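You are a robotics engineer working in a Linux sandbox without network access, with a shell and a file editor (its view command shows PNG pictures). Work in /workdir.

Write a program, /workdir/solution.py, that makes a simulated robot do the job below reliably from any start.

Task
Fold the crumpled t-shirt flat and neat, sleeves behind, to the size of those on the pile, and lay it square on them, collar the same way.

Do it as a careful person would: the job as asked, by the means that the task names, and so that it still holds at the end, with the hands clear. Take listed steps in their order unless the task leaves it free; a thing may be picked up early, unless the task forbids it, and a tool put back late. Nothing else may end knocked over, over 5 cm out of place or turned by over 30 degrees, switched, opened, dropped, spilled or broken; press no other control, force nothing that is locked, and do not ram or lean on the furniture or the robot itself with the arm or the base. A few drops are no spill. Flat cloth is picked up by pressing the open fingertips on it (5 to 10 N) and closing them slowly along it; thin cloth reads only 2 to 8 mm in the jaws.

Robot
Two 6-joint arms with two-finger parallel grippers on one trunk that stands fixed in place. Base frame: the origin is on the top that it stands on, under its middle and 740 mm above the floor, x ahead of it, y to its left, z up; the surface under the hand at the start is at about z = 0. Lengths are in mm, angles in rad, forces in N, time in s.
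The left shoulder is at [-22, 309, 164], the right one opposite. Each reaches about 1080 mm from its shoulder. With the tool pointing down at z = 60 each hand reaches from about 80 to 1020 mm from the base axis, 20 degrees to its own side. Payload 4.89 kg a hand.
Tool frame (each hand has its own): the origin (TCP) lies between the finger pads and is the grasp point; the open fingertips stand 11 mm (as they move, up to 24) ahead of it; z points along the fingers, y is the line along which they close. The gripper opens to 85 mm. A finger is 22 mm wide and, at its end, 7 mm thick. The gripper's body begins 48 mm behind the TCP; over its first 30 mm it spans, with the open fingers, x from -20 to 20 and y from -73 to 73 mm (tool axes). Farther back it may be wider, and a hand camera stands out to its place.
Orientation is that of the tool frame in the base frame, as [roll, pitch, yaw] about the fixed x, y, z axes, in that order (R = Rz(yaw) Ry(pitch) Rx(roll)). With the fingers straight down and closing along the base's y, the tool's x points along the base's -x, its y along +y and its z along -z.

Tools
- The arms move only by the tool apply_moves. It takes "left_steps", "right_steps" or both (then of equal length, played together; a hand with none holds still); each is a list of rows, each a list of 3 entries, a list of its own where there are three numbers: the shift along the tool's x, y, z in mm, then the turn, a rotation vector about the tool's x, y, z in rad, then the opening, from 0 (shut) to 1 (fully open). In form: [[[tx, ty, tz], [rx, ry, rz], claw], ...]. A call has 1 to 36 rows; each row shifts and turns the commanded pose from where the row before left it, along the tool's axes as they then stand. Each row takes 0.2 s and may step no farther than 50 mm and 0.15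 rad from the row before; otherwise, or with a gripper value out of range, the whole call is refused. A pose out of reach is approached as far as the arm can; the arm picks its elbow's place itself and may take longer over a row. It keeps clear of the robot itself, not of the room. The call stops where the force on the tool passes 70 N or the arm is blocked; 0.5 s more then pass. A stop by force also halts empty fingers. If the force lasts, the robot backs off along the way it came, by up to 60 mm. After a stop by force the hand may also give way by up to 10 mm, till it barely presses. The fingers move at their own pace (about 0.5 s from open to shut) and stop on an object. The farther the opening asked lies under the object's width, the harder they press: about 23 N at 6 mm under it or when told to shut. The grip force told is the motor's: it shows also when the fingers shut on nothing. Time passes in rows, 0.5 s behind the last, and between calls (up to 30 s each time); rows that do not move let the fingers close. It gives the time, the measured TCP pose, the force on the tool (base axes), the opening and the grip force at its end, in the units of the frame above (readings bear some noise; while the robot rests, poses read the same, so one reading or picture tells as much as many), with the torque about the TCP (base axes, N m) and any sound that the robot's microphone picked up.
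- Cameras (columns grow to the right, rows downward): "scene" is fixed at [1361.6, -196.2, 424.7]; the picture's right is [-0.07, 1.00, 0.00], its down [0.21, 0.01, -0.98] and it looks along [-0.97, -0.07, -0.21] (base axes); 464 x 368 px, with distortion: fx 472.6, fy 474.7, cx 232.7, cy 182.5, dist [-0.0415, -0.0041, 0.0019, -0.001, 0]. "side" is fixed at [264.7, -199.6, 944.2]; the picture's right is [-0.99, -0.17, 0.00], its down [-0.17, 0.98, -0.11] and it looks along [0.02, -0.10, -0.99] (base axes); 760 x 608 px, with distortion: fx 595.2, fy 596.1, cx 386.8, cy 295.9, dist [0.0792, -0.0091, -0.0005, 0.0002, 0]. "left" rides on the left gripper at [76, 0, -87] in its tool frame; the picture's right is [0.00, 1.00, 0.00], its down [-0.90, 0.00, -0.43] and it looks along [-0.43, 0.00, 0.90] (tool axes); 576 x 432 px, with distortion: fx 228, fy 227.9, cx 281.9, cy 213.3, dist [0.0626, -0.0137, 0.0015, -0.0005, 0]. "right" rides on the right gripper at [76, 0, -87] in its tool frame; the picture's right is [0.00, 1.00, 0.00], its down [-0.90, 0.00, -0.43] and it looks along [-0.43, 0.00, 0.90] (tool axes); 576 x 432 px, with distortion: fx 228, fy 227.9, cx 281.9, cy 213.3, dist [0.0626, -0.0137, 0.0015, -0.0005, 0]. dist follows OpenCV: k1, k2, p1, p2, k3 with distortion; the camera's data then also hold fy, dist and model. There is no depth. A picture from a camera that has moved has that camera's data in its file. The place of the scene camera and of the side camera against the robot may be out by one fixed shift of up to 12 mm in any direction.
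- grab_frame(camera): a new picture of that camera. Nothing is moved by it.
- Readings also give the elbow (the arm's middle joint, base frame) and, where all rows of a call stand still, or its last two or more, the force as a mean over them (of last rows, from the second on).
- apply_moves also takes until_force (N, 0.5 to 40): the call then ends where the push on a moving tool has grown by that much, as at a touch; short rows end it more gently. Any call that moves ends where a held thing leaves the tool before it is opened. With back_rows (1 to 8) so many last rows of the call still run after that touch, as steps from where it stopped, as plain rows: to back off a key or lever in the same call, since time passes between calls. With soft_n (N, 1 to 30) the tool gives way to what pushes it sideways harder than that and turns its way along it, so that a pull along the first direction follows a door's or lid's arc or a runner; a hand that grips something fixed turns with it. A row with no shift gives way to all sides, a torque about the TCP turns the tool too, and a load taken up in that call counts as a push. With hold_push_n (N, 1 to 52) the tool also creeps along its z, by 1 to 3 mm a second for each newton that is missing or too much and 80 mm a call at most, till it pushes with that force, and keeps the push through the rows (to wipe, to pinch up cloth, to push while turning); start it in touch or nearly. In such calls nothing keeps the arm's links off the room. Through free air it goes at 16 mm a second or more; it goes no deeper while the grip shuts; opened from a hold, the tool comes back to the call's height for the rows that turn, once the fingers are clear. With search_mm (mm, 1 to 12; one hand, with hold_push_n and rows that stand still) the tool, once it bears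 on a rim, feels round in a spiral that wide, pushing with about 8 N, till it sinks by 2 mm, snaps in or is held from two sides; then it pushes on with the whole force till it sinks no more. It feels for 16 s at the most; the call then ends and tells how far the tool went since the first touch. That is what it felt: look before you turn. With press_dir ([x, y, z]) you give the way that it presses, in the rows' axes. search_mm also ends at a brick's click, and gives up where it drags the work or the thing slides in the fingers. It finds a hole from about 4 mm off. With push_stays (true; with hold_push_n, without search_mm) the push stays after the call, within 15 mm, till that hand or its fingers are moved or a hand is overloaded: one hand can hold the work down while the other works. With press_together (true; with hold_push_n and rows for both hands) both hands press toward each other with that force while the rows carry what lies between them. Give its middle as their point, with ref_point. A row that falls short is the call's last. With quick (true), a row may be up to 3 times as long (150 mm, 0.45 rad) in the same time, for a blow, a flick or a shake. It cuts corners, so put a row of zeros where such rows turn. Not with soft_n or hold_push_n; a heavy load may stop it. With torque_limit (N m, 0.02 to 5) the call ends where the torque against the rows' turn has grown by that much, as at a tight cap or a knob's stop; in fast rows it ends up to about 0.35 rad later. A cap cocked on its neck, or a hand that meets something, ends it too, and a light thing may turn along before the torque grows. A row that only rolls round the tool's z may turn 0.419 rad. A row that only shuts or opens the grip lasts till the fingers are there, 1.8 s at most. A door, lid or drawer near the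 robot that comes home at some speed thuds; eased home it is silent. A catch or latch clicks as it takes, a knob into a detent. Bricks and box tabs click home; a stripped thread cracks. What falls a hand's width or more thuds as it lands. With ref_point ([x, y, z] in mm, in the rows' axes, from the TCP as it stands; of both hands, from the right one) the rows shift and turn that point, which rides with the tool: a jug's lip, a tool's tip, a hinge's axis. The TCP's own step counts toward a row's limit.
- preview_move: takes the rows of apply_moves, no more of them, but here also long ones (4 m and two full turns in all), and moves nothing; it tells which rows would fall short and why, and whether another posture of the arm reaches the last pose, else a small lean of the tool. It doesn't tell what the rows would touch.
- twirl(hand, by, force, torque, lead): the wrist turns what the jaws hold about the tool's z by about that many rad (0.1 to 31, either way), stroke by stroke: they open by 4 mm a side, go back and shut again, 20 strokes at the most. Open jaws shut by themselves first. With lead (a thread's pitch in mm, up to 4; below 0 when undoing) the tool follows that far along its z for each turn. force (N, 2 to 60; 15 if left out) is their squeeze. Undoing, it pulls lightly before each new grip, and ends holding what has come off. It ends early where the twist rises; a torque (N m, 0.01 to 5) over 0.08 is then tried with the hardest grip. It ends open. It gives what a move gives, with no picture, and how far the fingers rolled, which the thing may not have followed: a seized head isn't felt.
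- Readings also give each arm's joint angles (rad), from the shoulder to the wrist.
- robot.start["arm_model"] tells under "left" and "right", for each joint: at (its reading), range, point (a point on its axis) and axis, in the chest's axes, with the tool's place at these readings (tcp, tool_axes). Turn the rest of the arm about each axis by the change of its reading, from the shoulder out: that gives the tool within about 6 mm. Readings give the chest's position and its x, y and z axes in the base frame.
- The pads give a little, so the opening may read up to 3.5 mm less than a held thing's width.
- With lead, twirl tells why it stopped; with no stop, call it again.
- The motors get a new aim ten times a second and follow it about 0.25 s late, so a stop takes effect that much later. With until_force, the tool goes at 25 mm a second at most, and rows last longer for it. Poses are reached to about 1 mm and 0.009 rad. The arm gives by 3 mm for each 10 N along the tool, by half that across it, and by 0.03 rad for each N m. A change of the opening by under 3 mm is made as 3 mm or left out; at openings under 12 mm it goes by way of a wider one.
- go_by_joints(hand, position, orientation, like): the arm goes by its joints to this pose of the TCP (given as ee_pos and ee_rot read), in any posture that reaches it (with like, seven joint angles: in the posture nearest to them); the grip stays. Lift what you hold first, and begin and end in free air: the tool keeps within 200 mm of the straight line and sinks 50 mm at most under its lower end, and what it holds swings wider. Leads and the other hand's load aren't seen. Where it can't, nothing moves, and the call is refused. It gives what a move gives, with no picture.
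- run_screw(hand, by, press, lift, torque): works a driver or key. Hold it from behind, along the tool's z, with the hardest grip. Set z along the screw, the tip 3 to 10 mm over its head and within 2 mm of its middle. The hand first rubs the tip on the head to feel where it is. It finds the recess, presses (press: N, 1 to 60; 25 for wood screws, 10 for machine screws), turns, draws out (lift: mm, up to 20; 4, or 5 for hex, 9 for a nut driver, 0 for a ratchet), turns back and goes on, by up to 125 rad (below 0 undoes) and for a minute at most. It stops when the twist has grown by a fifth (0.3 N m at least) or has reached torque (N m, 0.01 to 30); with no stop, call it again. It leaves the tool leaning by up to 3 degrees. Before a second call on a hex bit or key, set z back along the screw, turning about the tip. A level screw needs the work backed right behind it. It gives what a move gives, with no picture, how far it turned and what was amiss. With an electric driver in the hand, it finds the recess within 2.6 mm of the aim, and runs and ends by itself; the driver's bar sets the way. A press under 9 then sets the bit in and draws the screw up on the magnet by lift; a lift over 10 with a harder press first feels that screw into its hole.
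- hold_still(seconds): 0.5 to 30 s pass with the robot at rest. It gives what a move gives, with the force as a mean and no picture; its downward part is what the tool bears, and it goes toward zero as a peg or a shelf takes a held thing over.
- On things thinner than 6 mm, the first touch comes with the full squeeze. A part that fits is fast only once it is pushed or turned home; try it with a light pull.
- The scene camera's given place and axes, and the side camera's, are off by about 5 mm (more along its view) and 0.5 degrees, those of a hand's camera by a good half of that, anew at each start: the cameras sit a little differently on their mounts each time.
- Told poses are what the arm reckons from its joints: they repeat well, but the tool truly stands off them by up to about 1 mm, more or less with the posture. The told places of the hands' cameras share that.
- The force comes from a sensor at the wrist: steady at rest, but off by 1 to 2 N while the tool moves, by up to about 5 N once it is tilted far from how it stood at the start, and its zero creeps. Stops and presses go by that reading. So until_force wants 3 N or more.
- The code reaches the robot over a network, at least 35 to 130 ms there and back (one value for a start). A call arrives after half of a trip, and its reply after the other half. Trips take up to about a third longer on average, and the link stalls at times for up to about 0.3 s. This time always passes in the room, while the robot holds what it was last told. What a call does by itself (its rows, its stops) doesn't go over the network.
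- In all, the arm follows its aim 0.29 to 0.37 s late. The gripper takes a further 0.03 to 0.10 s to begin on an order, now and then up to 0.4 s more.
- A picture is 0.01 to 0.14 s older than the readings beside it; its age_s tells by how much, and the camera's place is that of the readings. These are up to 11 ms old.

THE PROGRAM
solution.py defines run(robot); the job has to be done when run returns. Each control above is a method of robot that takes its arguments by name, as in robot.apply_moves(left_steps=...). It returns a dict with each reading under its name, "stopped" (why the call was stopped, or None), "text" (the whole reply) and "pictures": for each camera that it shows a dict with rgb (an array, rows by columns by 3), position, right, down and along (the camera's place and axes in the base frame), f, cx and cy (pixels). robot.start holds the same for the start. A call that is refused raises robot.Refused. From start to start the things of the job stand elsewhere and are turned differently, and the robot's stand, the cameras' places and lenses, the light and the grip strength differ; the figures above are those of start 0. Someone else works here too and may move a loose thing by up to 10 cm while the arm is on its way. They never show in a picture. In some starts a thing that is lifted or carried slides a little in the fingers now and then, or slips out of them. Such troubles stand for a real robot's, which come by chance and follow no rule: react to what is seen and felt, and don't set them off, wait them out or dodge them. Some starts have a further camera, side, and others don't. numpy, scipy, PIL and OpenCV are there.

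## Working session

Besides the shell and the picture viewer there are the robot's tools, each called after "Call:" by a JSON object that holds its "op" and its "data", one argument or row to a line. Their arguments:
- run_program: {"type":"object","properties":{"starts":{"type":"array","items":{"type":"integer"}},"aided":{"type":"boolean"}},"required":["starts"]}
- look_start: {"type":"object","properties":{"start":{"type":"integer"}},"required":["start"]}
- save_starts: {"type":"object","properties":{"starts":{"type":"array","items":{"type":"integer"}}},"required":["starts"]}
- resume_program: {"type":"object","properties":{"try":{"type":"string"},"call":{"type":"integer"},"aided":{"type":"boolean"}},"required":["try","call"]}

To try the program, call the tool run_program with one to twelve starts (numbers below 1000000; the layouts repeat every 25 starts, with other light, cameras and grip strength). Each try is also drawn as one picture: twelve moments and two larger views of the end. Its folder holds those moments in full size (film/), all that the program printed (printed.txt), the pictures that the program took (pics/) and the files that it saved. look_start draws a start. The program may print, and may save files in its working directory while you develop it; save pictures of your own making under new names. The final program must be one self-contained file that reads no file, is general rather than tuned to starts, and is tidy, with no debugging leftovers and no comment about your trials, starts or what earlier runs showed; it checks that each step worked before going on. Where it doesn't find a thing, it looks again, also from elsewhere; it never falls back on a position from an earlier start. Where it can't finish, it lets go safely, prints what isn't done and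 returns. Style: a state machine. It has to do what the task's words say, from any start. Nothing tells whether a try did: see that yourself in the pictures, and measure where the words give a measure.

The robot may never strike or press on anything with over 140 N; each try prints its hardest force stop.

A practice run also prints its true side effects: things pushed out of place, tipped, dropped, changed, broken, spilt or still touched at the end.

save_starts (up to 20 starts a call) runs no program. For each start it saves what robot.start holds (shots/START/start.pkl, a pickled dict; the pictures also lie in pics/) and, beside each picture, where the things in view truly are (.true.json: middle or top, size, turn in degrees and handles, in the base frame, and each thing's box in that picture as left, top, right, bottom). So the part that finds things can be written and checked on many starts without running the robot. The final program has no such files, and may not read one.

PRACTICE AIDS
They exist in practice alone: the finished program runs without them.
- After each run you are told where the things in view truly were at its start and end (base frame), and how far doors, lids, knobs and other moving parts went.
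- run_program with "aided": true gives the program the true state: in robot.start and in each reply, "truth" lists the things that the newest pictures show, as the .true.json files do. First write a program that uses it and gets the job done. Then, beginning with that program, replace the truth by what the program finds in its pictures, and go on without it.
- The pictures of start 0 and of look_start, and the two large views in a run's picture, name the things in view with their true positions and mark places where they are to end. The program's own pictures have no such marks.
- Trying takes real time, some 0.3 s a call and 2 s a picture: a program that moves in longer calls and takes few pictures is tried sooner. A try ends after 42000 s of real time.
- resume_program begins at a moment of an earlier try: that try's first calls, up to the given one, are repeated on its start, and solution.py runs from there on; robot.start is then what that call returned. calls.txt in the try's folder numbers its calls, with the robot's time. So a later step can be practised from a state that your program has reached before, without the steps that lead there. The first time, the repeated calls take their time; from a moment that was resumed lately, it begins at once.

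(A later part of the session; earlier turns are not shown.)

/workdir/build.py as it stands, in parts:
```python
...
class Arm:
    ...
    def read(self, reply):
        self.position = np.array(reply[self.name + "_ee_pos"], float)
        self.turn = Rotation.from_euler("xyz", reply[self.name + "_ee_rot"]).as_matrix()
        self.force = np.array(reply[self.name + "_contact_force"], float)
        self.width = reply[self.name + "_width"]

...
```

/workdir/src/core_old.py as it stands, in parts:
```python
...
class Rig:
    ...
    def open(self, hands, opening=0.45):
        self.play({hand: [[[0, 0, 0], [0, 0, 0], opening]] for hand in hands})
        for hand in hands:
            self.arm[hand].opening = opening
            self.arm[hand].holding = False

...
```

```bash
cd /workdir && cat src/job.py
```

```text
# ---------------------------------------------------------------- the job

class GiveUp(Exception):
    """The job cannot be finished."""


class Job:
    """A state machine: each state does one step, checks it and returns the next state.

    The shirt is hung from two grips and dragged in over the table's edge, each time by better grips: two far-apart
    tips, the shoulders, the hem, and last the line of the cross fold, which leaves it doubled with the chest on top.
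    Then it is hung from the line of one side fold and laid on the pile to and fro, so that both sides go under."""
    LOOKOUT = {"left": (300, -80, 560), "right": (330, -580, 560)}
    ASIDE = {"left": (420, 300, 450), "right": (430, -620, 330)}
    ROPE = {"left": [(440, -200, 860), (430, -145, 760), (330, 70, 510), (315, 80, 420)],
            "right": [(440, -150, 860), (430, -200, 760), (405, -480, 490), (405, -500, 420)]}
    BY_ROPE = {"left": (380, -60, 500), "right": (380, -470, 500)}
    OPENING, WIDE_OPENING, PRESS = 0.42, 0.66, 7.0
    TWO_LAYERS, FOUR_LAYERS = 2.55, 4.6
    EDGE_IN, SIDE_IN, IN_JAWS, EXPOSURE = 21.0, 19.0, 8.0, 17.0
    # The fingertips' way over the pile: (across it, from its middle away from the work place; above its top).
    TO_AND_FRO = ((-314, 545, 0), (-274, 452, 0), (-94, 302, 0.1), (86, 262, 0.5), (201, 257, 0.7), (186, 217, 0.7), (96, 200, 0.6),
                  (11, 115, 0.5), (-54, 58, 0.5), (-116, 22, 0.5))
    PACE = 34
    MOST_STEPS, MOST_TIME = 80, 780.0

    def __init__(self, robot):
        self.rig = Rig(robot)
        self.left, self.right = self.rig["left"], self.rig["right"]
        self.edge = self.pile_patch = self.pile = self.pile_top = None
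        self.sight = self.lay = self.doubled = None
        self.poses = self.span = self.drop = self.held = self.hem = self.line = self.grip_depths = None
        self.missed = []

    def run(self, state=None):
        state = state or self.find_pile
        for _ in range(self.MOST_STEPS):
            try:
                state = state()
            except Stopped:
                state = self.recover
            if state is None:
                return
        raise GiveUp("it took too many attempts")

    # ---- looking

    def go(self, places, yaw=0.0):
        """Lifts empty hands and takes them to places, by a way round where they would meet."""
        paths = {}
        for hand, place in places.items():
            arm = self.rig[hand]
            here, goal = arm.pose[:3], arm.at(place[:3], place[3] if len(place) > 3 else yaw)
            clear = np.r_[here[:2] + 0.3 * (goal[:2] - here[:2]), max(here[2], min(goal[2], 200))]
            back = here - 36 * arm.turn[:, 2]
            paths[hand] = [np.r_[back, arm.pose[3:]], arm.at(back + 45 * UP, prefer=arm.pose[4:]), arm.at(clear), goal] if here[2] < 180 else [goal]
        plans = [paths]
        if len(paths) == 2:
            first = {hand: path[:-2] for hand, path in paths.items()}
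            wide = {hand: first[hand] + [self.outward(hand), path[-1]] for hand, path in paths.items()}
            plans += [wide] + [{**paths, hand: wide[hand]} for hand in HANDS]
            plans += [{**wide, hand: (first[hand] or [self.rig[hand].pose]) * 2 + paths[hand]} for hand in HANDS]
        self.rig.move(self.roomiest(plans), pace=95)

    def outward(self, hand):
        arm = self.rig[hand]
        return arm.at([max(arm.pose[0], 380), arm.pose[1] + 90 * arm.side, max(arm.pose[2], 200)])

    def roomiest(self, plans):
        rooms = []
        for plan in plans:
            rooms.append(self.rig.room(plan))
            if rooms[-1] > 35:
                break
        return plans[int(np.argmax(rooms))]

    def views(self, places):
        self.go(places)
        return [self.rig.picture(hand) for hand in places]

    def folded_patches(self, plan):
        """The blue patches that look like a folded shirt, the squarest first."""
        found = []
        for patch in patches(plan.blue & (plan.xy[..., 0] < self.edge + 25), 60000):
            lengths = cv2.minAreaRect(rim(patch))[1]
            found.append((patch.sum() / (lengths[0] * lengths[1]), max(lengths) / min(lengths), patch))
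        return [patch for fill, aspect, patch in sorted(found, key=lambda f: -f[0]) if fill > 0.86 and aspect < 1.7]

    def see_shirt(self, views, z, between=(-math.inf, math.inf)):
        """What lies on the table beside the pile, taken to be at some height."""
        plan = Plan(views, z)
        was = plan.xy[self.pile_patch > 0].mean(0)
        for patch in self.folded_patches(plan):
            if dist(plan.xy[patch > 0].mean(0), was) < 150 and abs(patch.sum() / self.pile_patch.sum() - 1) < 0.12:
                self.pile_patch = patch
        beyond = plan.xy[..., 0] - self.edge
        on_table = (beyond < -16) | ((beyond < 6) & ((plan.blue > 0) | (plan.colour[..., 1] > 0.78)))
        known = plan.seen & on_table & (cv2.dilate(self.pile_patch, disc(6)) == 0)
        known &= (plan.xy[..., 1] > between[0]) & (plan.xy[..., 1] < between[1])
        found = patches(plan.blue & known, 3000)
        self.sight = Sight(plan, found[0], known.astype(np.uint8)) if found else None
        return self.sight is not None and len(self.sight.border) > 20

    def measure_pile(self):
        """Feels for the pile's height and takes its outline from above."""
        middle = Plan([]).xy[self.pile_patch > 0].mean(0)
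        if self.pile_top is None:
            spot = middle + [40, -30]
            self.go({"left": [*spot, 130]})
            try:
                self.rig.move({"left": [self.left.at([*spot, 100]), self.left.at([*spot, 20])]}, pace=[48, 10], until_force=3.0)
            except Stopped:
                pass
            self.pile_top = self.left.position[2] - 11
        plan = Plan(self.views({"left": [middle[0] + 20, middle[1] - 20, 530]}), 0.4 * self.pile_top)
        found = [patch for patch in self.folded_patches(plan) if dist(plan.xy[patch > 0].mean(0), middle) < 150]
        if found:
            self.pile = Packet(Sight(plan, found[0], plan.seen.astype(np.uint8)))
        return bool(found)

    def beside_pile(self, gap):
        """The y that lies so far from the pile's near side."""
        return self.pile.middle[1] - self.pile.width / 2 - gap

    # ---- handling

    def pinch_pose(self, hand, place, yaw):
        return self.rig[hand].at([*place, 30.0], yaw, along=direction(yaw))

    def tip_pose(self, hand, place, inward):
        pose = self.pinch_pose(hand, place, wrap(inward + 1.0, math.pi) - 1.0)
        return pose if self.rig[hand].can_roll(pose) else self.pinch_pose(hand, place, pose[3] + math.pi * -np.sign(pose[3]))

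    def poses_across(self, places):
        """Pinches for the left and the right hand that raise one ridge between two places."""
        return {hand: self.pinch_pose(hand, place, heading(places[1] - places[0])) for hand, place in zip(HANDS, places)}

    def approach(self, poses):
        """The ways down to some poses: straight, or in low from farther out where the arms would meet."""
        def ways(entry, lift):
            return {hand: [self.rig[hand].at(entry(pose), pose[3], prefer=pose[4:]), pose + [0, 0, lift, 0, 0, 0], pose]
                    for hand, pose in poses.items()}
        return self.roomiest([ways(lambda pose: pose[:3] + [0, 0, 130], 24), ways(lambda pose: [max(pose[0], 340), pose[1], 110], 50),
                              ways(lambda pose: pose[:3] + [90, 60, 100], 40)])

    def pinch(self, poses, least=TWO_LAYERS, opening=OPENING, nudge=None):
        """Presses the open fingertips on the cloth and shuts them along it; again, further in, where they catch too little."""
        hands = list(poses)
        self.rig.move(self.approach(poses), pace=[95, 55, 12], opening=opening)
        for attempt in range(3):
            if attempt:
                opening += 0.06
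                paths = {}
                for hand in hands:
                    pose = self.rig[hand].pose
                    place = pose[:2] + nudge[hand] if nudge else self.sight.inward(pose[:2], self.sight.depth(pose[:2])[0] + 6)[0]
                    deeper = np.r_[place, pose[2:]]
                    paths[hand] = [end + [0, 0, lift, 0, 0, 0] for end, lift in ((pose, 1), (pose, 2), (pose, 25), (deeper, 25), (deeper, 3))]
                self.rig.move(paths, pace=25, opening=opening)
            self.rig.fingers(hands, [opening] * 3 + [*np.linspace(opening, 0, round(opening / 0.09) + 1)], hold_push_n=self.PRESS + attempt)
            hands = [hand for hand in hands if self.rig[hand].width < least]
            if not hands:
                break
        missed = [pose for hand, pose in poses.items() if not self.rig[hand].holding]
        self.missed = self.missed + missed if missed else []
        if missed:
            self.let_go(poses)
        return not missed

    def let_go(self, hands=HANDS):
        self.watch()
        self.rig.fingers(hands, [self.OPENING])

    def watch(self):
        pass

    def sweep(self, pairs, pace):
        self.rig.move(dict(zip(HANDS, zip(*pairs))), pace=pace)

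    def abreast(self, x, y, z):
        """Poses for hands that hold the shirt along the table's edge, by the place midway between their fingertips."""
        poses = [arm.tips_at(np.array([x, y + arm.side * self.span / 2, z]), -QUARTER, along=(1, 0)) for arm in (self.left, self.right)]
        return [pose + [0, 0, 12 * abs(math.sin(pose[4])), 0, 0, 0] for pose in poses]

    def lane(self):
        """The place (x, y) for laying the shirt down as far in and to the left as the pile and the right arm's base allow."""
        left = min(60, self.beside_pile(60))
        by_base = self.right.base[0] + math.sqrt(max(125 ** 2 - (left - self.span - self.right.base[1]) ** 2, 0))
        return max(self.edge - 390, by_base), left - self.span / 2

    def hang(self, x, y, z):
        """Lifts the shirt by both hands."""
        hung = self.abreast(x, y, z)
        rise = [arm.at([*(0.75 * arm.pose[:2] + 0.25 * pose[:2]), max(arm.pose[2], 260)], 0.75 * arm.pose[3] - 0.25 * QUARTER)
                for arm, pose in zip((self.left, self.right), hung)]
        self.sweep([rise, hung], 75)

    def hang_taut(self, y, z, steps, most):
        """Lifts the shirt, draws the hands apart over the table until it is taut, and takes it out beyond the edge."""
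        self.hang(self.edge - 110, y, z)
        for _ in range(8):
            tension = (self.right.force - self.left.force)[1] / 2
            if tension < 11 and (tension > 3.0 or self.span > most - 5):
                break
            self.span += -30 if tension >= 11 else min(np.interp(tension, [1.0, 2.6], steps), most - self.span)
            self.sweep([self.abreast(self.edge - 110, y, z)], 48)
        self.sweep([self.abreast(self.edge + 65, y, z)], 48)

    def drag_in(self, x, y, z):
        """Lowers the hanging shirt beside the table and drags it in over the edge, to lie flat behind the hands."""
        way = (self.edge + 85, z - 80), (self.edge + 65, 44), (x + 90, 18), (x + 20, 12), (x, 11)
        self.sweep([self.abreast(ahead, y, height) for ahead, height in way], [70, 70, 50, 24, 10])

    # ---- choosing grips

    def can_pinch(self, hand, pose):
        """Whether a hand reaches a place on the table with both fingertips level, and has not missed there."""
        lean = pose[4:]
        return (pose[0] < self.edge - 18 and dist(pose, (0, 0)) > 170 and (pose[1] > -400 if hand == "left" else pose[1] < 160)
                and np.linalg.norm(lean) < 0.62 and abs(lean @ direction(pose[3] + QUARTER)) < 0.1
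                and self.rig[hand].can_roll(pose) and all(dist(pose, place) > 35 for place in self.missed))

    def choose_pair(self, pair, yaws):
        """Whether the left and the right hand can take two grips at once, so that the shirt ends face up."""
        if pair[0].point[0] * self.lay.right_side < 0 or pair[0].place[1] < pair[1].place[1] + 100:
            return False
        self.poses = {}
        for hand, grip, yaw in zip(HANDS, pair, yaws):
            poses = (self.pinch_pose(hand, grip.place, yaw + turn) for turn in (0, 0.35, -0.35, 0.7, -0.7, 1.05, -1.05))
            self.poses[hand] = next((pose for pose in poses if self.can_pinch(hand, pose)), None)
        return all(pose is not None for pose in self.poses.values()) and self.rig.room(self.approach(self.poses)) > 25

    def choose_corners(self):
        """Picks a pinch in each corner of the hem, if both lie open."""
        tips = [self.lay.hem_corner(side) for side in (1, -1)]
        if not all(tips) or not -80 < dist(tips[0].place, tips[1].place) - 2 * Outline.HALF < 25:
            return False
        tips.sort(key=lambda tip: -tip.place[1])
        pair = [tip._replace(place=np.minimum(self.sight.inward(tip.place, 18)[0], (self.edge - 20, math.inf))) for tip in tips]
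        if any(self.lay.exposure(grip.place, grip.half) < self.EXPOSURE or self.sight.depth(grip.place)[0] < 9 for grip in pair):
            return False
        along = tips[1].place - tips[0].place
        self.hem = Frame(tips[0].place, along[::-1] * [1, -1])
        return self.choose_pair(pair, [heading(along) - 0.7, heading(along) + 0.7])

    def choose_shoulders(self):
        """Picks a pinch on each shoulder or sleeve, as evenly and as near to the sleeves' seams as they lie open."""
        lay = self.lay
        points = [(side * u, Outline.top(u) + depth) for side in (1, -1) for depth in (23, 48) for u in (175, 205, 230, 260, 300, 330)]
        grips = [grip for grip in [*map(lay.grip, points), *lay.end_grips()] if grip and grip.point[1] < 300 and grip.place[0] < self.edge - 18]
        pairs = [sorted((one, other), key=lambda grip: -grip.place[1]) for one in grips for other in grips
                 if one.point[0] > 150 and other.point[0] < -150]
        for pair in sorted(pairs, key=lambda pair: sum(grip.cost + 0.2 * abs(abs(grip.point[0]) - 215) for grip in pair))[:20]:
            ridges = [lay.way(grip, (1, 0.4 * np.sign(grip.point[0]))) for grip in pair]
            if self.choose_pair(pair, wrap(np.array(ridges) + QUARTER, math.pi) - QUARTER):
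                self.span = dist(pair[0].point, pair[1].point) - 25
                self.drop = Outline.LENGTH - (pair[0].point[1] + pair[1].point[1]) / 2
                return True
        return False

    def choose_side(self):
        """Picks a pinch on a hip or else on a sleeve: on the wearer's right for the left hand, or the other way round."""
        for u, v in ((213, 530), (213, 480), (213, 575), (305, 235), (325, 190), (280, 265), (270, 160)):
            for grip in filter(None, (self.lay.grip((side * u, v)) for side in (1, -1))):
                to_left = grip.point[0] * self.lay.right_side or grip.place[1] - self.sight.middle[1]
                if self.choose_pinch("left" if to_left > 0 else "right", grip.place, self.lay.way(grip, (1, 0))):
                    return True
        return False

    def choose_pinch(self, hand, place, ridge):
        poses = (self.tip_pose(hand, place, ridge + turn) for turn in (0, 0.5, -0.5, 1.0, -1.0))
        self.poses = {hand: next((pose for pose in poses if self.can_pinch(hand, pose)), None)}
        return self.poses[hand] is not None

    def choose_tip(self, worth):
        """Picks the place of the cloth's rim that is worth most."""
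        for hand in HANDS[::-1]:
            for place in self.sight.rim[np.argsort(-worth)][::12]:
                if self.choose_pinch(hand, *self.sight.inward(place, 26)):
                    return
        raise GiveUp("the shirt lies out of reach")

    # ---- states: from a heap to a flat shirt

    def find_pile(self):
        for places in (self.LOOKOUT, {"left": (380, 200, 560), "right": (330, -760, 560)}):
            plan = Plan(self.views(places), 0.0)
            self.edge = plan.front_edge()
            found = self.folded_patches(plan)
            if found:
                self.pile_patch = found[0]
                break
        else:
            raise GiveUp("the pile was not found")
        if plan.xy[self.pile_patch > 0].mean(0)[1] < 100 or self.edge > 640:
            raise GiveUp("the pile or the table's free edge lies where both hands cannot work")
        return self.survey if self.measure_pile() else self.find_pile

    def survey(self):
        """Looks at the shirt and picks the best grips that lie open."""
        if self.rig.time > self.MOST_TIME:
            raise GiveUp("it took too long")
        held, self.held, self.lay = self.held, None, None
        if not (self.see_shirt(self.views(self.LOOKOUT), 4.0 if held is not None else 15.0)
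                or self.see_shirt(self.views({"left": (200, 0, 560), "right": (250, -780, 560)}), 15.0)):
            raise GiveUp("the shirt is not on the table")
        rim, off = self.sight.rim, self.sight.rim - self.sight.middle
        worth = np.linalg.norm(off, axis=1) + 150 * (off[:, 1] > 0)
        if held is not None:
            self.lay = Lay(self.sight, held)
            worth = np.linalg.norm(rim[:, None] - held, axis=2).min(1)
            if self.lay.misfit < 0.5:
                if self.choose_corners():
                    return self.take_corners
                if self.choose_shoulders():
                    return self.take_shoulders
                if self.choose_side():
                    return self.draw_out
        self.choose_tip(worth)
        return self.draw_out

    def draw_out(self):
        """Takes the shirt by one hand."""
        (hand, pose), = self.poses.items()
        aside = {"left": self.ASIDE["left"], "right": np.minimum(self.ASIDE["right"], [math.inf, pose[1] - 420, math.inf])}
        self.go({**aside, hand: [*pose[:2], 300]}, pose[3] / 2)
        return self.lay_rope if self.pinch(self.poses, 2.0) else self.survey

    def holder(self):
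        """The hand that holds the shirt, and the other."""
        return (self.left, self.right) if self.left.holding else (self.right, self.left)

    def lay_rope(self):
        """Hangs the shirt from one hand and lowers its tail, the part farthest from the grip, on the table."""
        arm, other = self.holder()
        high, *way = self.ROPE[arm.name]
        aside = other.at(self.ASIDE[other.name])
        self.rig.move({arm.name: [arm.at([*(arm.pose[:2] + high[:2]) / 2, max(arm.pose[2], 380)]), arm.at(high, -QUARTER)],
                       other.name: [aside]}, pace=80)
        self.rig.move({arm.name: [arm.at(place) for place in way], other.name: [aside, other.at(self.BY_ROPE[other.name], 0.0)]}, pace=60)
        return self.take_tail

    def take_tail(self):
        """Pinches that tail with the other hand."""
        arm, other = self.holder()
        head = arm.pose
        if not self.see_shirt([self.rig.picture(other.name)], 10.0, sorted(head[1] + other.side * np.array([20, 700]))):
            self.let_go()
            return self.survey
        sight = self.sight
        place, inward = sight.inward(sight.rim[np.argmax(np.linalg.norm(sight.rim - head[:2], axis=1))], 17)
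        if not self.pinch({other.name: self.tip_pose(other.name, np.minimum(place, (self.edge - 18, math.inf)), inward)}, 2.0):
            return self.recover
        self.span = min(dist(place, head) + head[2] - 100, 660)
        return self.spread

    def spread(self):
        """Pulls the shirt taut between those two grips and lays it on the table, folded once along that line."""
        self.hang_taut(-300, 545, (48, 22), 800)
        self.drag_in(*self.lane(), 545)
        self.put_down()
        return self.survey

    def put_down(self):
        self.held = np.array([self.left.tips[:2], self.right.tips[:2]])
        self.let_go()

    def look_again(self):
        """After a missed pinch the shirt still lies as it was laid."""
        self.held = self.lay.crease.world(self.lay.held)
        return self.survey

    def take_corners(self):
        """Pinches the hem's corners where they stick out."""
        return self.lay_by_hem if self.pinch(self.poses) else self.look_again()

    def take_shoulders(self):
        """Pinches both shoulders."""
        return self.show_hem if self.pinch(self.poses) else self.look_again()

    def show_hem(self):
        """Hangs the shirt by its shoulders, draws it in until the hem is seen on the table, and puts its top down short of it."""
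        self.hang_taut(-300, self.drop + 20, (36, 16), 740)
        x, y = self.lane()
        z = math.sqrt(max(self.drop ** 2 - (self.edge - x) ** 2, 250 ** 2)) - 40
        way = (self.edge + 85, self.drop - 60), (self.edge + 60, 200), (self.edge - 220, 170), (x, z)
        self.sweep([self.abreast(ahead, y, height) for ahead, height in way], [70, 70, 52, 40])
        while z < self.drop and self.hangs_over(y):
            z += 40
            self.sweep([self.abreast(x, y, z)], 40)
        self.sweep([self.abreast(x, y, 60)], 50)
        self.let_go()
        return self.take_hem

    def hangs_over(self, y):
        plan = Plan([self.rig.picture(hand) for hand in HANDS])
        at_edge = (np.abs(plan.xy[..., 0] - (self.edge - 25)) < 6) & (np.abs(plan.xy[..., 1] - y) < 260)
        return (at_edge & (plan.blue > 0)).sum() > 20

    def take_hem(self):
        """Checks that the hem lies open and pinches its two corners."""
        y = self.lane()[1]
        if not self.see_shirt(self.views({"left": (400, y + 200, 470), "right": (400, y - 200, 470)}), 2.0):
            return self.survey
        end = End(self.sight, math.pi, 60)
        self.hem = end.frame
        places = self.hem.world([(self.EDGE_IN, way * (end.width / 2 - self.SIDE_IN)) for way in (1, -1)])
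        if not end.is_whole() or self.sight.depth(places).min() < 9 or places[:, 0].max() > self.edge - 18:
            return self.survey
        if self.pinch(self.poses_across(places)):
            return self.lay_by_hem
        return self.take_hem if len(self.missed) < 3 else self.survey

    def lay_by_hem(self):
        """Lays the shirt flat and face up, the hem nearest; its top stays hanging over the edge."""
        y = self.beside_pile(275)
        self.grip_depths = self.hem.local([self.left.pose[:2], self.right.pose[:2]])[:, 0]
        self.span = dist(self.left.pose, self.right.pose) + 4
        self.hang_taut(y, 680, (18, 10), 2 * Outline.HALF)
        self.drag_in(self.edge - 400, y, 680)
        return self.take_waist

    # ---- states: folding

    def take_waist(self):
        """Pinches both sides on the line of the cross fold: hand by hand, so that the shirt cannot slide off."""
        hem = [arm.tips[:2] - [depth + self.IN_JAWS, 0] for arm, depth in zip((self.left, self.right), self.grip_depths)]
        line = Frame(np.mean(hem, axis=0) + [Outline.LENGTH - self.pile.length, 0], np.subtract(*hem)[::-1] * [1, -1])
        self.let_go(["left"])
        seen = self.see_shirt(self.views({"left": (320, line.origin[1] + 60, 520)}), 2.0)
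        self.sides = minus, plus = sides(self.sight, line, -70, 10) if seen else (math.nan, math.nan)
        if not abs(minus - plus - 2 * Outline.HALF) < End.SLACK:
            return self.recover
        poses = self.poses_across(line.world([(0, plus + self.SIDE_IN), (0, minus - self.SIDE_IN)]))
        if not self.pinch({"left": poses["left"]}, nudge={"left": (0, -5)}):
            return self.recover
        self.let_go(["right"])
        self.go({"right": [*poses["right"][:2], 160]}, poses["right"][3])
        if not self.pinch({"right": poses["right"]}, nudge={"right": (0, 5)}):
            return self.recover
        self.span = dist(self.left.pose, self.right.pose) + 10
        return self.fold_across

    def fold_across(self):
        """Hangs the shirt from that line and lays it down doubled, the hem's half underneath."""
        y = self.beside_pile(400)
        self.hang(self.edge + 65, y, 430)
        self.drag_in(self.edge - 372, y, 430)
        self.put_down()
        return self.take_side

    def take_side(self):
        """Checks the doubled shirt, and pinches both its halves at the two ends of its left side's line of fold."""
        y = self.beside_pile(400)
        self.go({"left": self.ASIDE["left"], "right": (400, y - 220, 500)})
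        self.measure_pile()
        self.go({"left": (315, y + 80, 490, -math.pi)})
        if not self.see_shirt([self.rig.picture("left")], 4.0):
            return self.survey
        self.doubled = doubled = Doubled(self.sight, self.pile.length)
        if not self.is_square(doubled):
            return self.survey
        if not self.sight.shows_print(doubled.places):
            self.held = None
            return self.survey
        across = -self.pile.width / 2 - 3
        hem_at = Outline.LENGTH - 2 * (Outline.LENGTH - doubled.length) + 8
        far, near = doubled.places([(across, max(hem_at, Outline.top(across)) + 12), (across, doubled.length)])
        inward = unit(far - near)
        near += (self.EDGE_IN - doubled.fold.frame.local(near)[0, 0]) * inward
        poses = {"left": self.pinch_pose("left", far, heading(inward) - math.pi), "right": self.pinch_pose("right", near, heading(inward))}
        if not self.pinch(poses, self.FOUR_LAYERS, self.WIDE_OPENING, {"left": -9 * inward, "right": 5 * inward}):
            return self.take_side if len(self.missed) < 3 else self.survey
        far, near = self.left.pose[:2], self.right.pose[:2]
        self.line, self.span = Frame((far + near) / 2, far - near), dist(far, near) + 6
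        self.from_fold = doubled.fold.frame.local(self.line.origin)[0, 0]
        return self.turn_about

    def is_square(self, doubled):
        return (doubled.fold.is_whole() and doubled.misfit < 5 and abs(doubled.length - self.pile.length) < 18
                and abs(doubled.skew) < 0.06 and abs(doubled.aside) < 20)

    def in_line(self, middle, turn, z, lean=0.0):
        """Poses for hands that hold the shirt along a line of some heading, the left hand ahead on it."""
        prefer = lean * direction(turn - QUARTER)
        return [arm.tips_at(np.r_[middle + arm.side * self.span / 2 * direction(turn), z], turn + roll, direction(turn + along), more * prefer)
                for arm, roll, along, more in ((self.left, -math.pi, 0.0, 1.0), (self.right, 0.0, QUARTER, 1.4))]

    def over_pile(self, across, height, lean, along=-5.0):
        """Poses for those hands by the pile: across it, from its middle away from the work place, and above its top."""
        along += (self.pile.length + self.doubled.length) / 2 - self.from_fold
        return self.in_line(self.pile.frame.world([along, -across])[0], heading(self.pile.frame.along) + math.pi, self.pile_top + height, lean)

    def turn_about(self):
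        """Hangs the shirt from that line and turns it about, so that its collar points the way of the pile's."""
        line, goal = self.line, self.over_pile(*self.TO_AND_FRO[0])
        first, last = heading(line.along), heading(self.pile.frame.along) + math.pi
        turned, high = (goal[0][:2] + goal[1][:2]) / 2, self.pile_top + self.TO_AND_FRO[0][1]
        lift = [self.in_line(line.world([0, aside])[0], first, z) for aside, z in ((20, 90), (20, 280))]
        turn = [self.in_line(line.origin + (turned - line.origin) * part, first + (last - first) * part, min(high, 280 + 1400 * part))
                for part in np.linspace(0, 1, 9)[1:]]
        self.sweep(lift + turn, [35, 55, 60, 60] + [40] * 6)
        self.watch()
        return self.stack

    def stack(self):
        """Drags the shirt's lower side on to the pile, and lays the rest back over it."""
        self.sweep([self.over_pile(*step) for step in self.TO_AND_FRO[1:]], [self.PACE] * (len(self.TO_AND_FRO) - 2) + [20])
        self.let_go()
        return self.inspect

    def inspect(self):
        middle = self.pile.middle
        self.go({"left": [middle[0] + 20, middle[1] - 20, 530], "right": [470, -150, 330, QUARTER]})
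        self.rig.picture("left")
        return None

    def recover(self):
        """After a slip, a stop or a failed step: a hand that still holds the shirt draws it out anew."""
        self.held = None
        if clearance(self.left.limbs(), self.right.limbs()) < 15:
            self.let_go()
            self.rig.move({hand: [arm.at(arm.pose[:3] + [0, 80 * arm.side, 0], prefer=arm.pose[4:])] for hand, arm in self.rig.arm.items()})
        arm, other = self.holder()
        self.let_go([other.name])
        if not arm.holding or len(self.missed) > 1:
            self.let_go()
            return self.survey
        self.go({other.name: self.ASIDE[other.name]})
        return self.lay_rope
```

```bash
cd /workdir && cp build.py solution.py && cp build.py src/solution_023.py && python3 -c "import ast;ast.parse(open('solution.py').read())" && cat src/dev.py && cat src/core.py
```

```text
import pickle, time
class Enough(Exception): pass
class DevRobot:
    def __init__(s,robot):
        s.limit=1e9; s.r=robot; s.start=dict(robot.start); s.start.setdefault('chest position',[0,0,164]); s.start.setdefault('arm_model',{h:{'point':[[60,y,0]]} for h,y in zip(HANDS,(420,-420))}); s.Refused=robot.Refused; s.t0=time.time(); s.f=open('log.txt','w'); s.n=0; s.last=dict(robot.start); s.tag=''; s.calls=0
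    def log(s,*a): print(*a,file=s.f,flush=True)
    def shirt(s):
        t=[t for t in (s.last.get('truth') or []) if 'neck' in t]
        return t[0] if t else None
    def apply_moves(s,**kw):
        if s.last.get('time',0)>s.limit: raise Enough()
        rep=s.r.apply_moves(**kw); s.calls+=1
        s.last.update({k:v for k,v in rep.items() if k!='truth'})
        n=max(len(v) for k,v in kw.items() if k.endswith('steps'))
        f=lambda v:'['+' '.join('%.0f'%x for x in v)+']'
        g=lambda v:'['+' '.join('%.1f'%x for x in v)+']'
        s.log(f"#{s.calls} [{time.time()-s.t0:5.0f}] t={rep['time']} {s.tag} n={n} {'push' if 'hold_push_n' in kw else ''}",*[f"{h[0].upper()}{f(rep[h+'_ee_pos'])} w{rep[h+'_width']} F{g(rep[h+'_contact_force'])}" for h in HANDS], 'STOP '+rep['stopped'][:90] if rep['stopped'] else '')
        known=('time','left_','right_','chest','left joints','right joints','stops so far','stopped in','hardest press')
        extra=[l for l in rep['text'].split('\n') if l and not l.startswith(known)]
        if extra: s.log('     text:',' | '.join(extra)[:500])
        return rep
    def grab_frame(s,camera):
        rep=s.r.grab_frame(camera=camera); s.calls+=1
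        if rep.get('truth'): s.last['truth']=rep['truth']
        s.n+=1
        p=dict(rep['pictures'][camera]); p['state']={k:v for k,v in s.last.items() if k not in('pictures','text')}; p['camera']=camera
        p['png']=cv2.imencode('.png',np.asarray(p.pop('rgb')))[1]
        pickle.dump(p,open(f'p{s.n:03d}_{s.tag}_{camera}.pkl','wb'))
        t=s.shirt()
        s.log(f"#{s.calls} pic {s.n} {camera} {s.tag}",([[round(x) for x in c] for c in t['own_corners']+[t['neck']]],t['lies_open']) if t and rep.get('truth') else '')
        return rep
    def __getattr__(s,name):
        def call(**kw):
            s.calls+=1
            return getattr(s.r,name)(**kw)
        return call

def dev_top(plan,marks=(),label='',box=(0,620,-900,480),scale=1.0):
    im=np.clip(plan.colour*[215,208,190],0,255).astype('u1')
    i0,i1=[int((x-plan.LOW[0])/2) for x in box[:2]]; j0,j1=[int((y-plan.LOW[1])/2) for y in box[2:]]
    im=im[i0:i1,j0:j1][::-1,::-1,::-1].copy()
    def px(p): return (int(((box[3]-p[1])/2-0.5)*scale),int(((box[1]-p[0])/2-0.5)*scale))
    for x in range(-300,1000,100):
        for y in range(-1100,800,100): cv2.circle(im,px((x,y)),1,(0,0,255),-1)
    for m in marks:
        if isinstance(m[0],str):
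            cv2.circle(im,px(m[1]),3,m[2],1); cv2.putText(im,m[0],(px(m[1])[0]+4,px(m[1])[1]-3),0,0.4,m[2],1)
        else: cv2.polylines(im,[np.array([px(q) for q in m[0]])],True,m[1],1)
    cv2.putText(im,label,(4,14),0,0.45,(255,0,255),1)
    return im

STATES=('find_pile','survey','draw_out','lay_rope','take_tail','spread','take_corners','take_shoulders','show_hem','take_hem','lay_by_hem','take_waist','fold_across','take_side','turn_about','stack','inspect','recover','unstack','mend')
def instrument(job,r,limit=1e9):
    count=[0]
    def wrapped(name,f):
        def g():
            r.tag=name
            if r.last.get('time',0)>limit and name in('draw_out',): raise Enough()
            r.log('--',name,'at call',r.calls); sight,pile=job.sight,job.pile
            nxt=None
            try: nxt=f()
            finally:
              try:
               if job.sight is not None and job.sight is not sight:
                count[0]+=1; mk=[]; to=getattr(nxt,'tag',None); lab=f"{count[0]} t={r.last.get('time')} {name}>{to}"
                t=r.shirt(); S=job.sight
                if t: mk+=[(n,c,(0,255,255)) for n,c in zip(['HR','HL','SL','SR','N'],t['own_corners']+[t['neck']])]
                lay=job.lay
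                if name=='survey' and lay:
                    O=FLAT.corners; O=np.concatenate([np.linspace(a,b,20) for a,b in zip(O,np.roll(O,-1,0))])
                    mk.append(([lay.place(p) for p in O],(0,255,0)))
                    lab+=f' mis {lay.misfit:.2f} right {lay.right_side}'
                    r.log('   halves',lay.halves.round(2).tolist(),lay.crease.stretch,'span',job.span)
                if to in('draw_out','take_shoulders','take_corners'): mk+=[(h[0],p,(255,255,255)) for h,p in job.poses.items()]
                elif name!='survey': mk+=[(h[0],job.rig[h].pose,(255,255,255)) for h in HANDS if job.rig[h].holding]
                if name in('take_hem','take_waist'):
                    e=End(S,math.pi*(name=='take_hem'),60); lab+=f' w {e.width:.0f} st {e.straight:.0f} at {e.frame.origin.round()} {math.degrees(heading(-e.frame.along)):.1f}'
                    mk.append((e.frame.world([(0,-236),(0,236),(75,236),(75,-236)]),(0,255,0)))
                if name=='take_waist': lab+=f' sides {np.round(getattr(job,"sides",0))} depths {np.round(job.grip_depths)}'
                if name=='take_side' and job.doubled:
                    d=job.doubled; lab+=f' w {d.fold.width:.0f} st {d.fold.straight:.0f} l {d.length:.0f} sk {d.skew:.3f} as {d.aside:.0f} mis {d.misfit:.1f}'
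                    mk.append((d.places(Outline(472,d.length).corners),(0,255,0)))
                    r.log('   fold',d.fold.frame.origin.round(),round(math.degrees(heading(d.fold.frame.along)),1))
                if name=='inspect' and getattr(job,'packet',None):
                    s=job.packet; lab+=f' w {s.width:.0f} l {s.length:.0f} bulge {s.bulge:.0f} mis {s.misfit:.1f} at {s.middle.round()} {math.degrees(heading(s.frame.along)):.1f}'
                    mk.append((s.frame.world(Outline(s.width,s.length).corners[:,::-1]),(0,255,0)))
                if job.pile: mk.append((job.pile.frame.world(Outline(job.pile.width,job.pile.length).corners[:,::-1]),(0,128,255)))
                r.log('  ',lab); cv2.imwrite(f'v{count[0]:02d}.jpg',dev_top(job.sight.plan,mk,lab))
               if job.pile is not pile:
                p=job.pile; r.log('   pile',p.frame.world([p.length/2,0]).round(),round(math.degrees(heading(p.frame.along)),1),round(p.width),round(p.length),'top',job.pile_top,'edge',job.edge)
              except Exception:
                import traceback; r.log('DEVBUG',traceback.format_exc())
            return nxt
        g.tag=name
        return g
    for name in STATES:
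        if hasattr(job,name): setattr(job,name,wrapped(name,getattr(job,name)))
LAY={(309,-197):0,(304,-154):1,(289,-202):2,(281,-151):3,(270,-202):4,(284,-181):5,(298,-200):6,(241,-172):7,(286,-156):8,(326,-277):9,(274,-186):10,(296,-235):11,(338,-174):12,(284,-185):13,(244,-181):14,(261,-191):15,(275,-183):16,(286,-202):17,(322,-139):18,(305,-229):19,(340,-270):20,(293,-207):21,(346,-225):22,(314,-205):23,(260,-186):24}
def layout(r):
    if not r.shirt(): return -1
    c=r.shirt()['centre']; return LAY[min(LAY,key=lambda k:dist(k,c))]

def dev_setup(job,y=292):
    job.edge=550.; job.pile_top=38.
    p=Packet.__new__(Packet); p.frame=Frame((163,y),(1,0)); p.width,p.length=279.,363.; job.pile=p
    plan=Plan([]); job.pile_patch=cv2.fillPoly(np.zeros(plan.seen.shape,np.uint8),[plan.pixels(p.frame.world(Outline(310,410).corners[:,::-1]-[20,0]))],1)
import math
from collections import namedtuple

import cv2
import numpy as np
from scipy.spatial.transform import Rotation

HANDS = ("left", "right")
QUARTER = math.pi / 2
UP = np.array([0.0, 0.0, 1.0])


# ---------------------------------------------------------------- geometry

def unit(v):
    v = np.asarray(v, float)
    return v / max(np.linalg.norm(v), 1e-9)


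def dist(a, b):
    return float(np.linalg.norm(np.asarray(a, float)[:2] - np.asarray(b, float)[:2]))


def heading(v):
    return math.atan2(v[1], v[0])


def direction(angle):
    return np.array([math.cos(angle), math.sin(angle)])


def wrap(angle, period=2 * math.pi):
    return (angle + period / 2) % period - period / 2


def tool_axes(pose):
    """A pose is x, y, z, yaw and the lean (x, y) of the fingers out of straight down."""
    lean = Rotation.from_rotvec([pose[5], -pose[4], 0.0])
    return (lean * Rotation.from_euler("z", pose[3])).as_matrix() @ np.diag([-1.0, 1.0, -1.0])


def pose_of(position, axes, near_yaw):
    z = axes[:, 2]
    lean = unit(z[:2]) * math.acos(np.clip(-z[2], -1, 1))
    upright = Rotation.from_rotvec([-lean[1], lean[0], 0.0]).as_matrix() @ axes
    yaw = near_yaw + wrap(heading(-upright[:, 0]) - near_yaw)
    return np.r_[position, yaw, lean]


def clearance(limbs, others):
    """The smallest gap between two sets of capsules."""
    (a, ra), (b, rb) = ((np.concatenate([np.linspace(p, q, 9) for p, q, _ in group]),
                         np.repeat([radius for _, _, radius in group], 9)) for group in (limbs, others))
    return float((np.linalg.norm(a[:, None] - b, axis=2) - ra[:, None] - rb).min())


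# ---------------------------------------------------------------- the robot

class Stopped(Exception):
    """A move ended early: the cloth slipped out, or an arm met something."""


class Arm:
    """The build of one arm, its readings, and the pose and opening that it was last told."""
    UPPER, FORE, LINK, OFFSET, WRIST, FINGER = 425.0, 392.0, 100.0, 133.0, 242.0, 26.0
    NEAREST, SPAN, BACK = 280.0, 790.0, -160.0
    LEANS = np.array([(x, y) for x in range(-36, 37) for y in range(-36, 37) if math.hypot(x, y) <= 36]) * 0.04

    def __init__(self, name, start):
        self.name = name
        self.base = np.array(start["arm_model"][name]["point"][0]) + start["chest position"]
        self.side = np.sign(self.base[1])
        self.opening, self.holding = 1.0, False
        self.read(start)
        self.pose = pose_of(self.position, self.turn, 0.0)

    def read(self, reply):
        self.position = np.array(reply[self.name + "_ee_pos"], float)
        self.turn = Rotation.from_euler("xyz", reply[self.name + "_ee_rot"]).as_matrix()
        self.force = np.array(reply[self.name + "_contact_force"], float)
        self.width = reply[self.name + "_width"]

    def plane(self, wrist):
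        """The heading of the arm's plane, and how far along it a wrist place lies."""
        x, y = wrist[..., 0] - self.base[0], wrist[..., 1] - self.base[1]
        radius = np.maximum(np.hypot(x, y), self.OFFSET + 1)
        return np.arctan2(y, x) + self.side * np.arcsin(self.OFFSET / radius), np.sqrt(radius ** 2 - self.OFFSET ** 2)

    def rise(self, far, high):
        """The upper arm's slope that brings the forearm's end so far out and up."""
        span = np.hypot(far, high)
        bend = (self.UPPER ** 2 + span ** 2 - self.FORE ** 2) / (2 * self.UPPER * span)
        return np.arctan2(high, far) + np.arccos(np.clip(bend, -1, 1))

    def limbs(self, pose=None):
        """The arm as capsules (end, end, radius), as it stands or at a pose."""
        tcp, (x, y, z) = (self.position, self.turn.T) if pose is None else (pose[:3], tool_axes(pose).T)
        base, wrist = self.base, tcp - self.WRIST * z
        ahead = np.r_[direction(self.plane(wrist)[0]), 0]
        out = self.side * np.cross(ahead, UP)
        link = self.side * unit(np.cross(out, z))
        knee = wrist - self.OFFSET * out - self.LINK * link
        rise = self.rise((knee - base) @ ahead, knee[2] - base[2])
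        elbow = base + self.UPPER * (math.cos(rise) * ahead + math.sin(rise) * UP)
        return [(base * [1, 1, 0], base + 20 * UP, 78), (base, base + 163 * out, 68),
                (base + 138 * out, elbow + 138 * out, 60), (elbow + 163 * out, elbow + 7 * out, 68),
                (elbow + 7 * out, knee + 7 * out, 50), (knee - 13 * out, knee + self.OFFSET * out, 52),
                (wrist - 120 * link, wrist, 52), (wrist - 25 * z, tcp - 90 * z, 52),
                (tcp - 90 * z + 76 * x, tcp - 90 * z, 30), (tcp - 60 * z - 45 * y, tcp - 60 * z + 45 * y, 32),
                (tcp - 60 * z, tcp + 10 * z, 15 + self.width / 2)]

    def reaches(self, place, leans, slack=0.0):
        """For each lean of the tool, whether the arm gets to the place clear of its own base."""
        angle = np.maximum(np.linalg.norm(leans, axis=-1), 1e-6)
        z = np.stack([leans[..., 0] * np.sin(angle) / angle, leans[..., 1] * np.sin(angle) / angle, -np.cos(angle)], -1)
        wrist = np.asarray(place, float) - self.WRIST * z
        plane, far = self.plane(wrist)
        ahead = z[..., 0] * np.cos(plane) + z[..., 1] * np.sin(plane)
        outward = np.arctan2(ahead, -z[..., 2])
        knee = far - self.LINK * np.cos(outward), wrist[..., 2] - self.base[2] - self.LINK * np.sin(outward)
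        elbow = self.base[0] + self.UPPER * np.cos(self.rise(*knee)) * np.cos(plane) + np.minimum(163 * self.side * np.sin(plane), -25)
        nearest = self.NEAREST - np.interp(place[2], [300, 600], [0, 90])
        return ((np.hypot(far, self.OFFSET) > nearest - slack) & (np.hypot(*knee) < self.SPAN + slack)
                & (elbow > self.BACK - slack) & (np.hypot(ahead, z[..., 2]) > 0.45))

    def lean_for(self, place, along=None, prefer=(0.0, 0.0), slack=0.0):
        """The lean nearest to the preferred one, best along a given line, that reaches a place."""
        prefer = np.asarray(prefer, float)
        if self.reaches(place, prefer, slack):
            return prefer
        leans = self.LEANS[self.reaches(place, self.LEANS, slack)]
        if not len(leans):
            return unit(np.asarray(place[:2]) - self.base[:2]) * 1.2
        cost = np.linalg.norm(leans - prefer, axis=1)
        if along is not None:
            cost += 2.5 * np.abs((leans - prefer) @ [-along[1], along[0]])
        return leans[np.argmin(cost)]

    def at(self, place, yaw=None, along=None, prefer=(0.0, 0.0)):
        return np.r_[place, self.pose[3] if yaw is None else yaw, self.lean_for(place, along, prefer)]

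    def tips_at(self, place, yaw, along=None, prefer=(0.0, 0.0)):
        """The pose that puts the shut fingertips at a place."""
        pose = self.at(place + self.FINGER * UP, yaw, along, prefer)
        pose[:3] = place - self.FINGER * tool_axes(pose)[:, 2]
        return pose

    @property
    def tips(self):
        return self.position + self.FINGER * self.turn[:, 2]

    def can_roll(self, pose):
        return abs(self.plane(pose[:3] - self.WRIST * tool_axes(pose)[:, 2])[0] - pose[3]) < 2.85

    def way(self, begin, end, count):
        """Evenly spaced poses from one to another, leaning where the straight way is out of reach."""
        poses = np.linspace(begin, end, count + 1)
        knots = np.linspace(begin, end, 7)
        if not all(self.reaches(knot[:3], knot[4:], 15.0) for knot in knots[1:-1]):
            for knot in knots[1:-1]:
                knot[4:] = self.lean_for(knot[:3], prefer=knot[4:], slack=5.0)
            for axis in (4, 5):
                poses[:, axis] = np.interp(np.linspace(0, 6, count + 1), range(7), knots[:, axis])
        return poses


class Rig:
    """Both arms: straight moves, the fingers and the hands' cameras."""

    def __init__(self, robot):
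        self.robot, self.time = robot, 0.0
        self.arm = {hand: Arm(hand, robot.start) for hand in HANDS}

    def __getitem__(self, hand):
        return self.arm[hand]

    def play(self, rows, **options):
        """Runs one call; returns why it failed, if it did."""
        holders = [arm for arm in self.arm.values() if arm.holding and arm.opening == 0]
        reply = self.robot.apply_moves(**{hand + "_steps": r for hand, r in rows.items()}, **options)
        self.time = reply["time"]
        for arm in self.arm.values():
            arm.read(reply)
            arm.holding = arm.opening == 0 and arm.width > 1.15
        return reply["stopped"] or (None if all(arm.holding for arm in holders) else "the cloth slipped out")

    def resync(self, hands, always=False):
        for hand in hands:
            arm = self.arm[hand]
            if Rotation.from_matrix(arm.turn.T @ tool_axes(arm.pose)).magnitude() > 0.06:
                arm.pose = pose_of(arm.position, arm.turn, arm.pose[3])
            elif always or np.linalg.norm(arm.position - arm.pose[:3]) > 9:
                arm.pose = np.r_[arm.position, arm.pose[3:]]

    def tracks(self, paths, paces):
        """The poses of each row, the hands keeping step from one pose of their paths to the next."""
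        track = {hand: [self.arm[hand].pose] for hand in paths}
        most = 0.27 if max(paces) > 50 else 0.12
        for k, pace in enumerate(paces):
            ends = {hand: np.asarray(path[min(k, len(path) - 1)], float) for hand, path in paths.items()}
            least = max(np.linalg.norm((end - track[hand][-1])[:3]) / pace for hand, end in ends.items())
            for count in range(max(math.ceil(least), 1), 99):
                legs = {hand: self.arm[hand].way(track[hand][-1], end, count) for hand, end in ends.items()}
                steps = np.concatenate([np.diff(leg, axis=0) for leg in legs.values()])
                if np.hypot(steps[:, 3], np.linalg.norm(steps[:, 4:], axis=1)).max() < most:
                    break
            for hand, leg in legs.items():
                track[hand] += list(leg[1:])
        return track

    def room(self, paths):
        """The least gap between the two arms on their way through these poses."""
        track = self.tracks(paths, [60.0] * max(len(path) for path in paths.values()))
        count = len(next(iter(track.values())))
        limbs = [[arm.limbs(pose) for pose in track[hand][1:]] if hand in track else [arm.limbs()] * (count - 1)
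                 for hand, arm in self.arm.items()]
        return min(map(clearance, *limbs))

    def move(self, paths, pace=48.0, opening=None, **options):
        """Moves the hands together through their poses, at so many mm a row."""
        paces = np.broadcast_to(pace, max(len(path) for path in paths.values()))
        track, rows = self.tracks(paths, paces), {}
        for hand, poses in track.items():
            if opening is not None:
                self.arm[hand].opening = opening
            axes = [tool_axes(pose) for pose in poses]
            rows[hand] = [[(axes[i].T @ (poses[i + 1] - poses[i])[:3]).tolist(),
                           Rotation.from_matrix(axes[i].T @ axes[i + 1]).as_rotvec().tolist(), self.arm[hand].opening]
                          for i in range(len(poses) - 1)]
        if max(paces) > 50:
            options["quick"] = True
        for first in range(0, len(next(iter(rows.values()))), 36):
            stopped = self.play({hand: r[first:first + 36] for hand, r in rows.items()}, **options)
            for hand in paths:
                arm, poses = self.arm[hand], track[hand][first:first + 37]
                arm.pose = min(poses, key=lambda p: np.linalg.norm(p[:3] - arm.position)) if stopped else poses[-1]
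            self.resync(paths, always=bool(stopped))
            if stopped:
                raise Stopped(stopped)

    def fingers(self, hands, openings, **options):
        for hand in hands:
            self.arm[hand].opening = openings[-1]
        rows = [[[0, 0, 0], [0, 0, 0], float(opening)] for opening in openings]
        self.play({hand: rows for hand in hands}, **options)
        self.resync(hands, always=bool(options))

    def picture(self, camera):
        return View(self.robot.grab_frame(camera=camera)["pictures"][camera], camera, self.arm)


# ---------------------------------------------------------------- pictures

class View:
    """One picture of a hand's camera, with what of it is hidden by the robot."""

    def __init__(self, picture, camera, arms):
        self.rgb = np.asarray(picture["rgb"])
        self.place = np.array(picture["position"], float)
        self.axes = np.array([picture[k] for k in ("right", "down", "along")], float)
        self.focal = np.array([picture["f"], picture.get("fy", picture["f"])], float)
        self.centre = np.array([picture["cx"], picture["cy"]], float)
        self.lens = list(picture.get("dist", [0.0] * 5))
        self.clear = np.ones(self.rgb.shape[:2], np.uint8)
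        for hand, arm in arms.items():
            self.hide(arm.limbs()[:5] if hand == camera else arm.limbs())
        tips = arms[camera].position + 27 * arms[camera].turn[:, 2] + 14 * arms[camera].turn[:, 0]
        self.clear[int(self.project(tips)[1]):] = 0

    def hide(self, limbs):
        circle = np.array([direction(a) for a in np.linspace(0, 2 * math.pi, 12, endpoint=False)])
        for a, b, radius in limbs:
            for ball in np.linspace(a, b, int(np.linalg.norm(b - a) / 25) + 2):
                ray = ball - self.place
                far = np.linalg.norm(ray)
                if far < 1.1 * radius:
                    continue
                side = unit(np.cross(ray, self.axes[0] + 0.01))
                ring = ball + circle @ [side, np.cross(unit(ray), side)] * radius / math.sqrt(1 - (radius / far) ** 2)
                u, v, ok = self.project(ring)
                if ok.sum() >= 3:
                    cv2.fillConvexPoly(self.clear, cv2.convexHull(np.c_[u, v][ok].astype(np.int32)), 0)

    def project(self, points):
        local = (np.asarray(points, np.float32) - self.place.astype(np.float32)) @ self.axes.T.astype(np.float32)
        depth = np.maximum(local[..., 2], 1.0)
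        x, y = local[..., 0] / depth, local[..., 1] / depth
        r2 = np.minimum(x * x + y * y, 4.0)
        k1, k2, p1, p2, k3 = self.lens
        gain = 1 + r2 * (k1 + r2 * (k2 + r2 * k3))
        u = (x * gain + 2 * p1 * x * y + p2 * (r2 + 2 * x * x)) * float(self.focal[0]) + float(self.centre[0])
        v = (y * gain + 2 * p2 * x * y + p1 * (r2 + 2 * y * y)) * float(self.focal[1]) + float(self.centre[1])
        return u, v, (local[..., 2] > 1) & (x * x + y * y < 36)


class Plan:
    """Pictures laid together as seen from straight above, at one height; colours are relative to the table's."""
    LOW, HIGH, CELL, WORK = np.array([-100.0, -1020.0]), (800.0, 620.0), 2.0, 530.0

    def __init__(self, views, z=4.0):
        xs, ys = (np.arange(a, b, self.CELL, dtype=np.float32) for a, b in zip(self.LOW, self.HIGH))
        grid = np.stack(np.broadcast_arrays(xs[:, None], ys[None, :], np.float32(z)), -1)
        self.xy = grid[..., :2]
        best = np.zeros(grid.shape[:2], np.float32)
        self.colour = np.zeros(grid.shape, np.float32)
        for view in views:
            u, v, ok = view.project(grid)
            u, v = np.where(ok, u, -9).astype(np.float32), v.astype(np.float32)
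            seen = cv2.remap(view.clear, u, v, cv2.INTER_NEAREST) > 0
            seen &= (u > 2) & (v > 2) & (u < view.rgb.shape[1] - 3) & (v < view.rgb.shape[0] - 3)
            near = seen & (grid[..., 0] < self.WORK)
            if near.sum() < 500:
                continue
            colour = cv2.remap(cv2.GaussianBlur(view.rgb.astype(np.float32), (0, 0), 0.6) + 6, u, v, cv2.INTER_LINEAR)
            samples = colour[near][::7]
            colour /= np.median(samples[samples.sum(1) >= np.percentile(samples.sum(1), 75)], axis=0)
            ray = grid - view.place.astype(np.float32)
            worth = seen * np.abs(ray[..., 2]) * 1e6 / np.einsum("ijk,ijk->ij", ray, ray) ** 1.5
            better = worth > best
            best[better], self.colour[better] = worth[better], colour[better]
        self.seen = best > 0
        self.tint = np.log((self.colour[..., 2] + 1e-3) / (self.colour[..., 0] + 1e-3))
        self.blue = cv2.morphologyEx((self.tint > 0.5).astype(np.uint8), cv2.MORPH_OPEN, disc(1))

    def places(self, pixels):
        return self.LOW + np.asarray(pixels, float).reshape(-1, 2)[:, ::-1] * self.CELL

    def pixels(self, places):
        return np.round((np.asarray(places, float).reshape(-1, 2) - self.LOW)[:, ::-1] / self.CELL).astype(np.int32)

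    def sample(self, image, places):
        columns, rows = np.clip(self.pixels(places), 0, np.array(image.shape[1::-1]) - 1).T
        return image[rows, columns]

    def front_edge(self):
        """How far ahead the table ends: where the ground darkens most, in the median over its width."""
        light, ground = self.colour[..., 1], self.seen & (cv2.dilate(self.blue, disc(4)) == 0) & (self.xy[..., 0] > 300)
        fall = np.where(ground[:-6] & ground[6:], light[:-6] - light[6:], 0)
        columns = fall.max(0) > 0.15
        return float(np.median(self.xy[fall.argmax(0)[columns] + 3, 0, 0])) if columns.any() else math.inf


def disc(radius):
    return cv2.getStructuringElement(cv2.MORPH_ELLIPSE, (2 * radius + 1, 2 * radius + 1))


def signed_distance(inside):
    """The distance to a mask's border in cells, below zero within it."""
    within, without = (cv2.distanceTransform(m.astype(np.uint8), cv2.DIST_L2, 5) for m in (inside > 0, inside == 0))
    return np.where(inside > 0, 0.5 - within, without - 0.5).astype(np.float32)


def patches(mask, least):
    """The mask's connected parts with their holes filled, the largest first."""
    contours = cv2.findContours(mask.astype(np.uint8), cv2.RETR_EXTERNAL, cv2.CHAIN_APPROX_NONE)[0]
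    contours = sorted((c for c in contours if cv2.contourArea(c) * Plan.CELL ** 2 > least), key=cv2.contourArea)
    return [cv2.fillPoly(np.zeros(mask.shape, np.uint8), [c], 1) for c in contours[::-1]]


def rim(mask):
    return max(cv2.findContours(mask, cv2.RETR_EXTERNAL, cv2.CHAIN_APPROX_NONE)[0], key=len)[:, 0]
```

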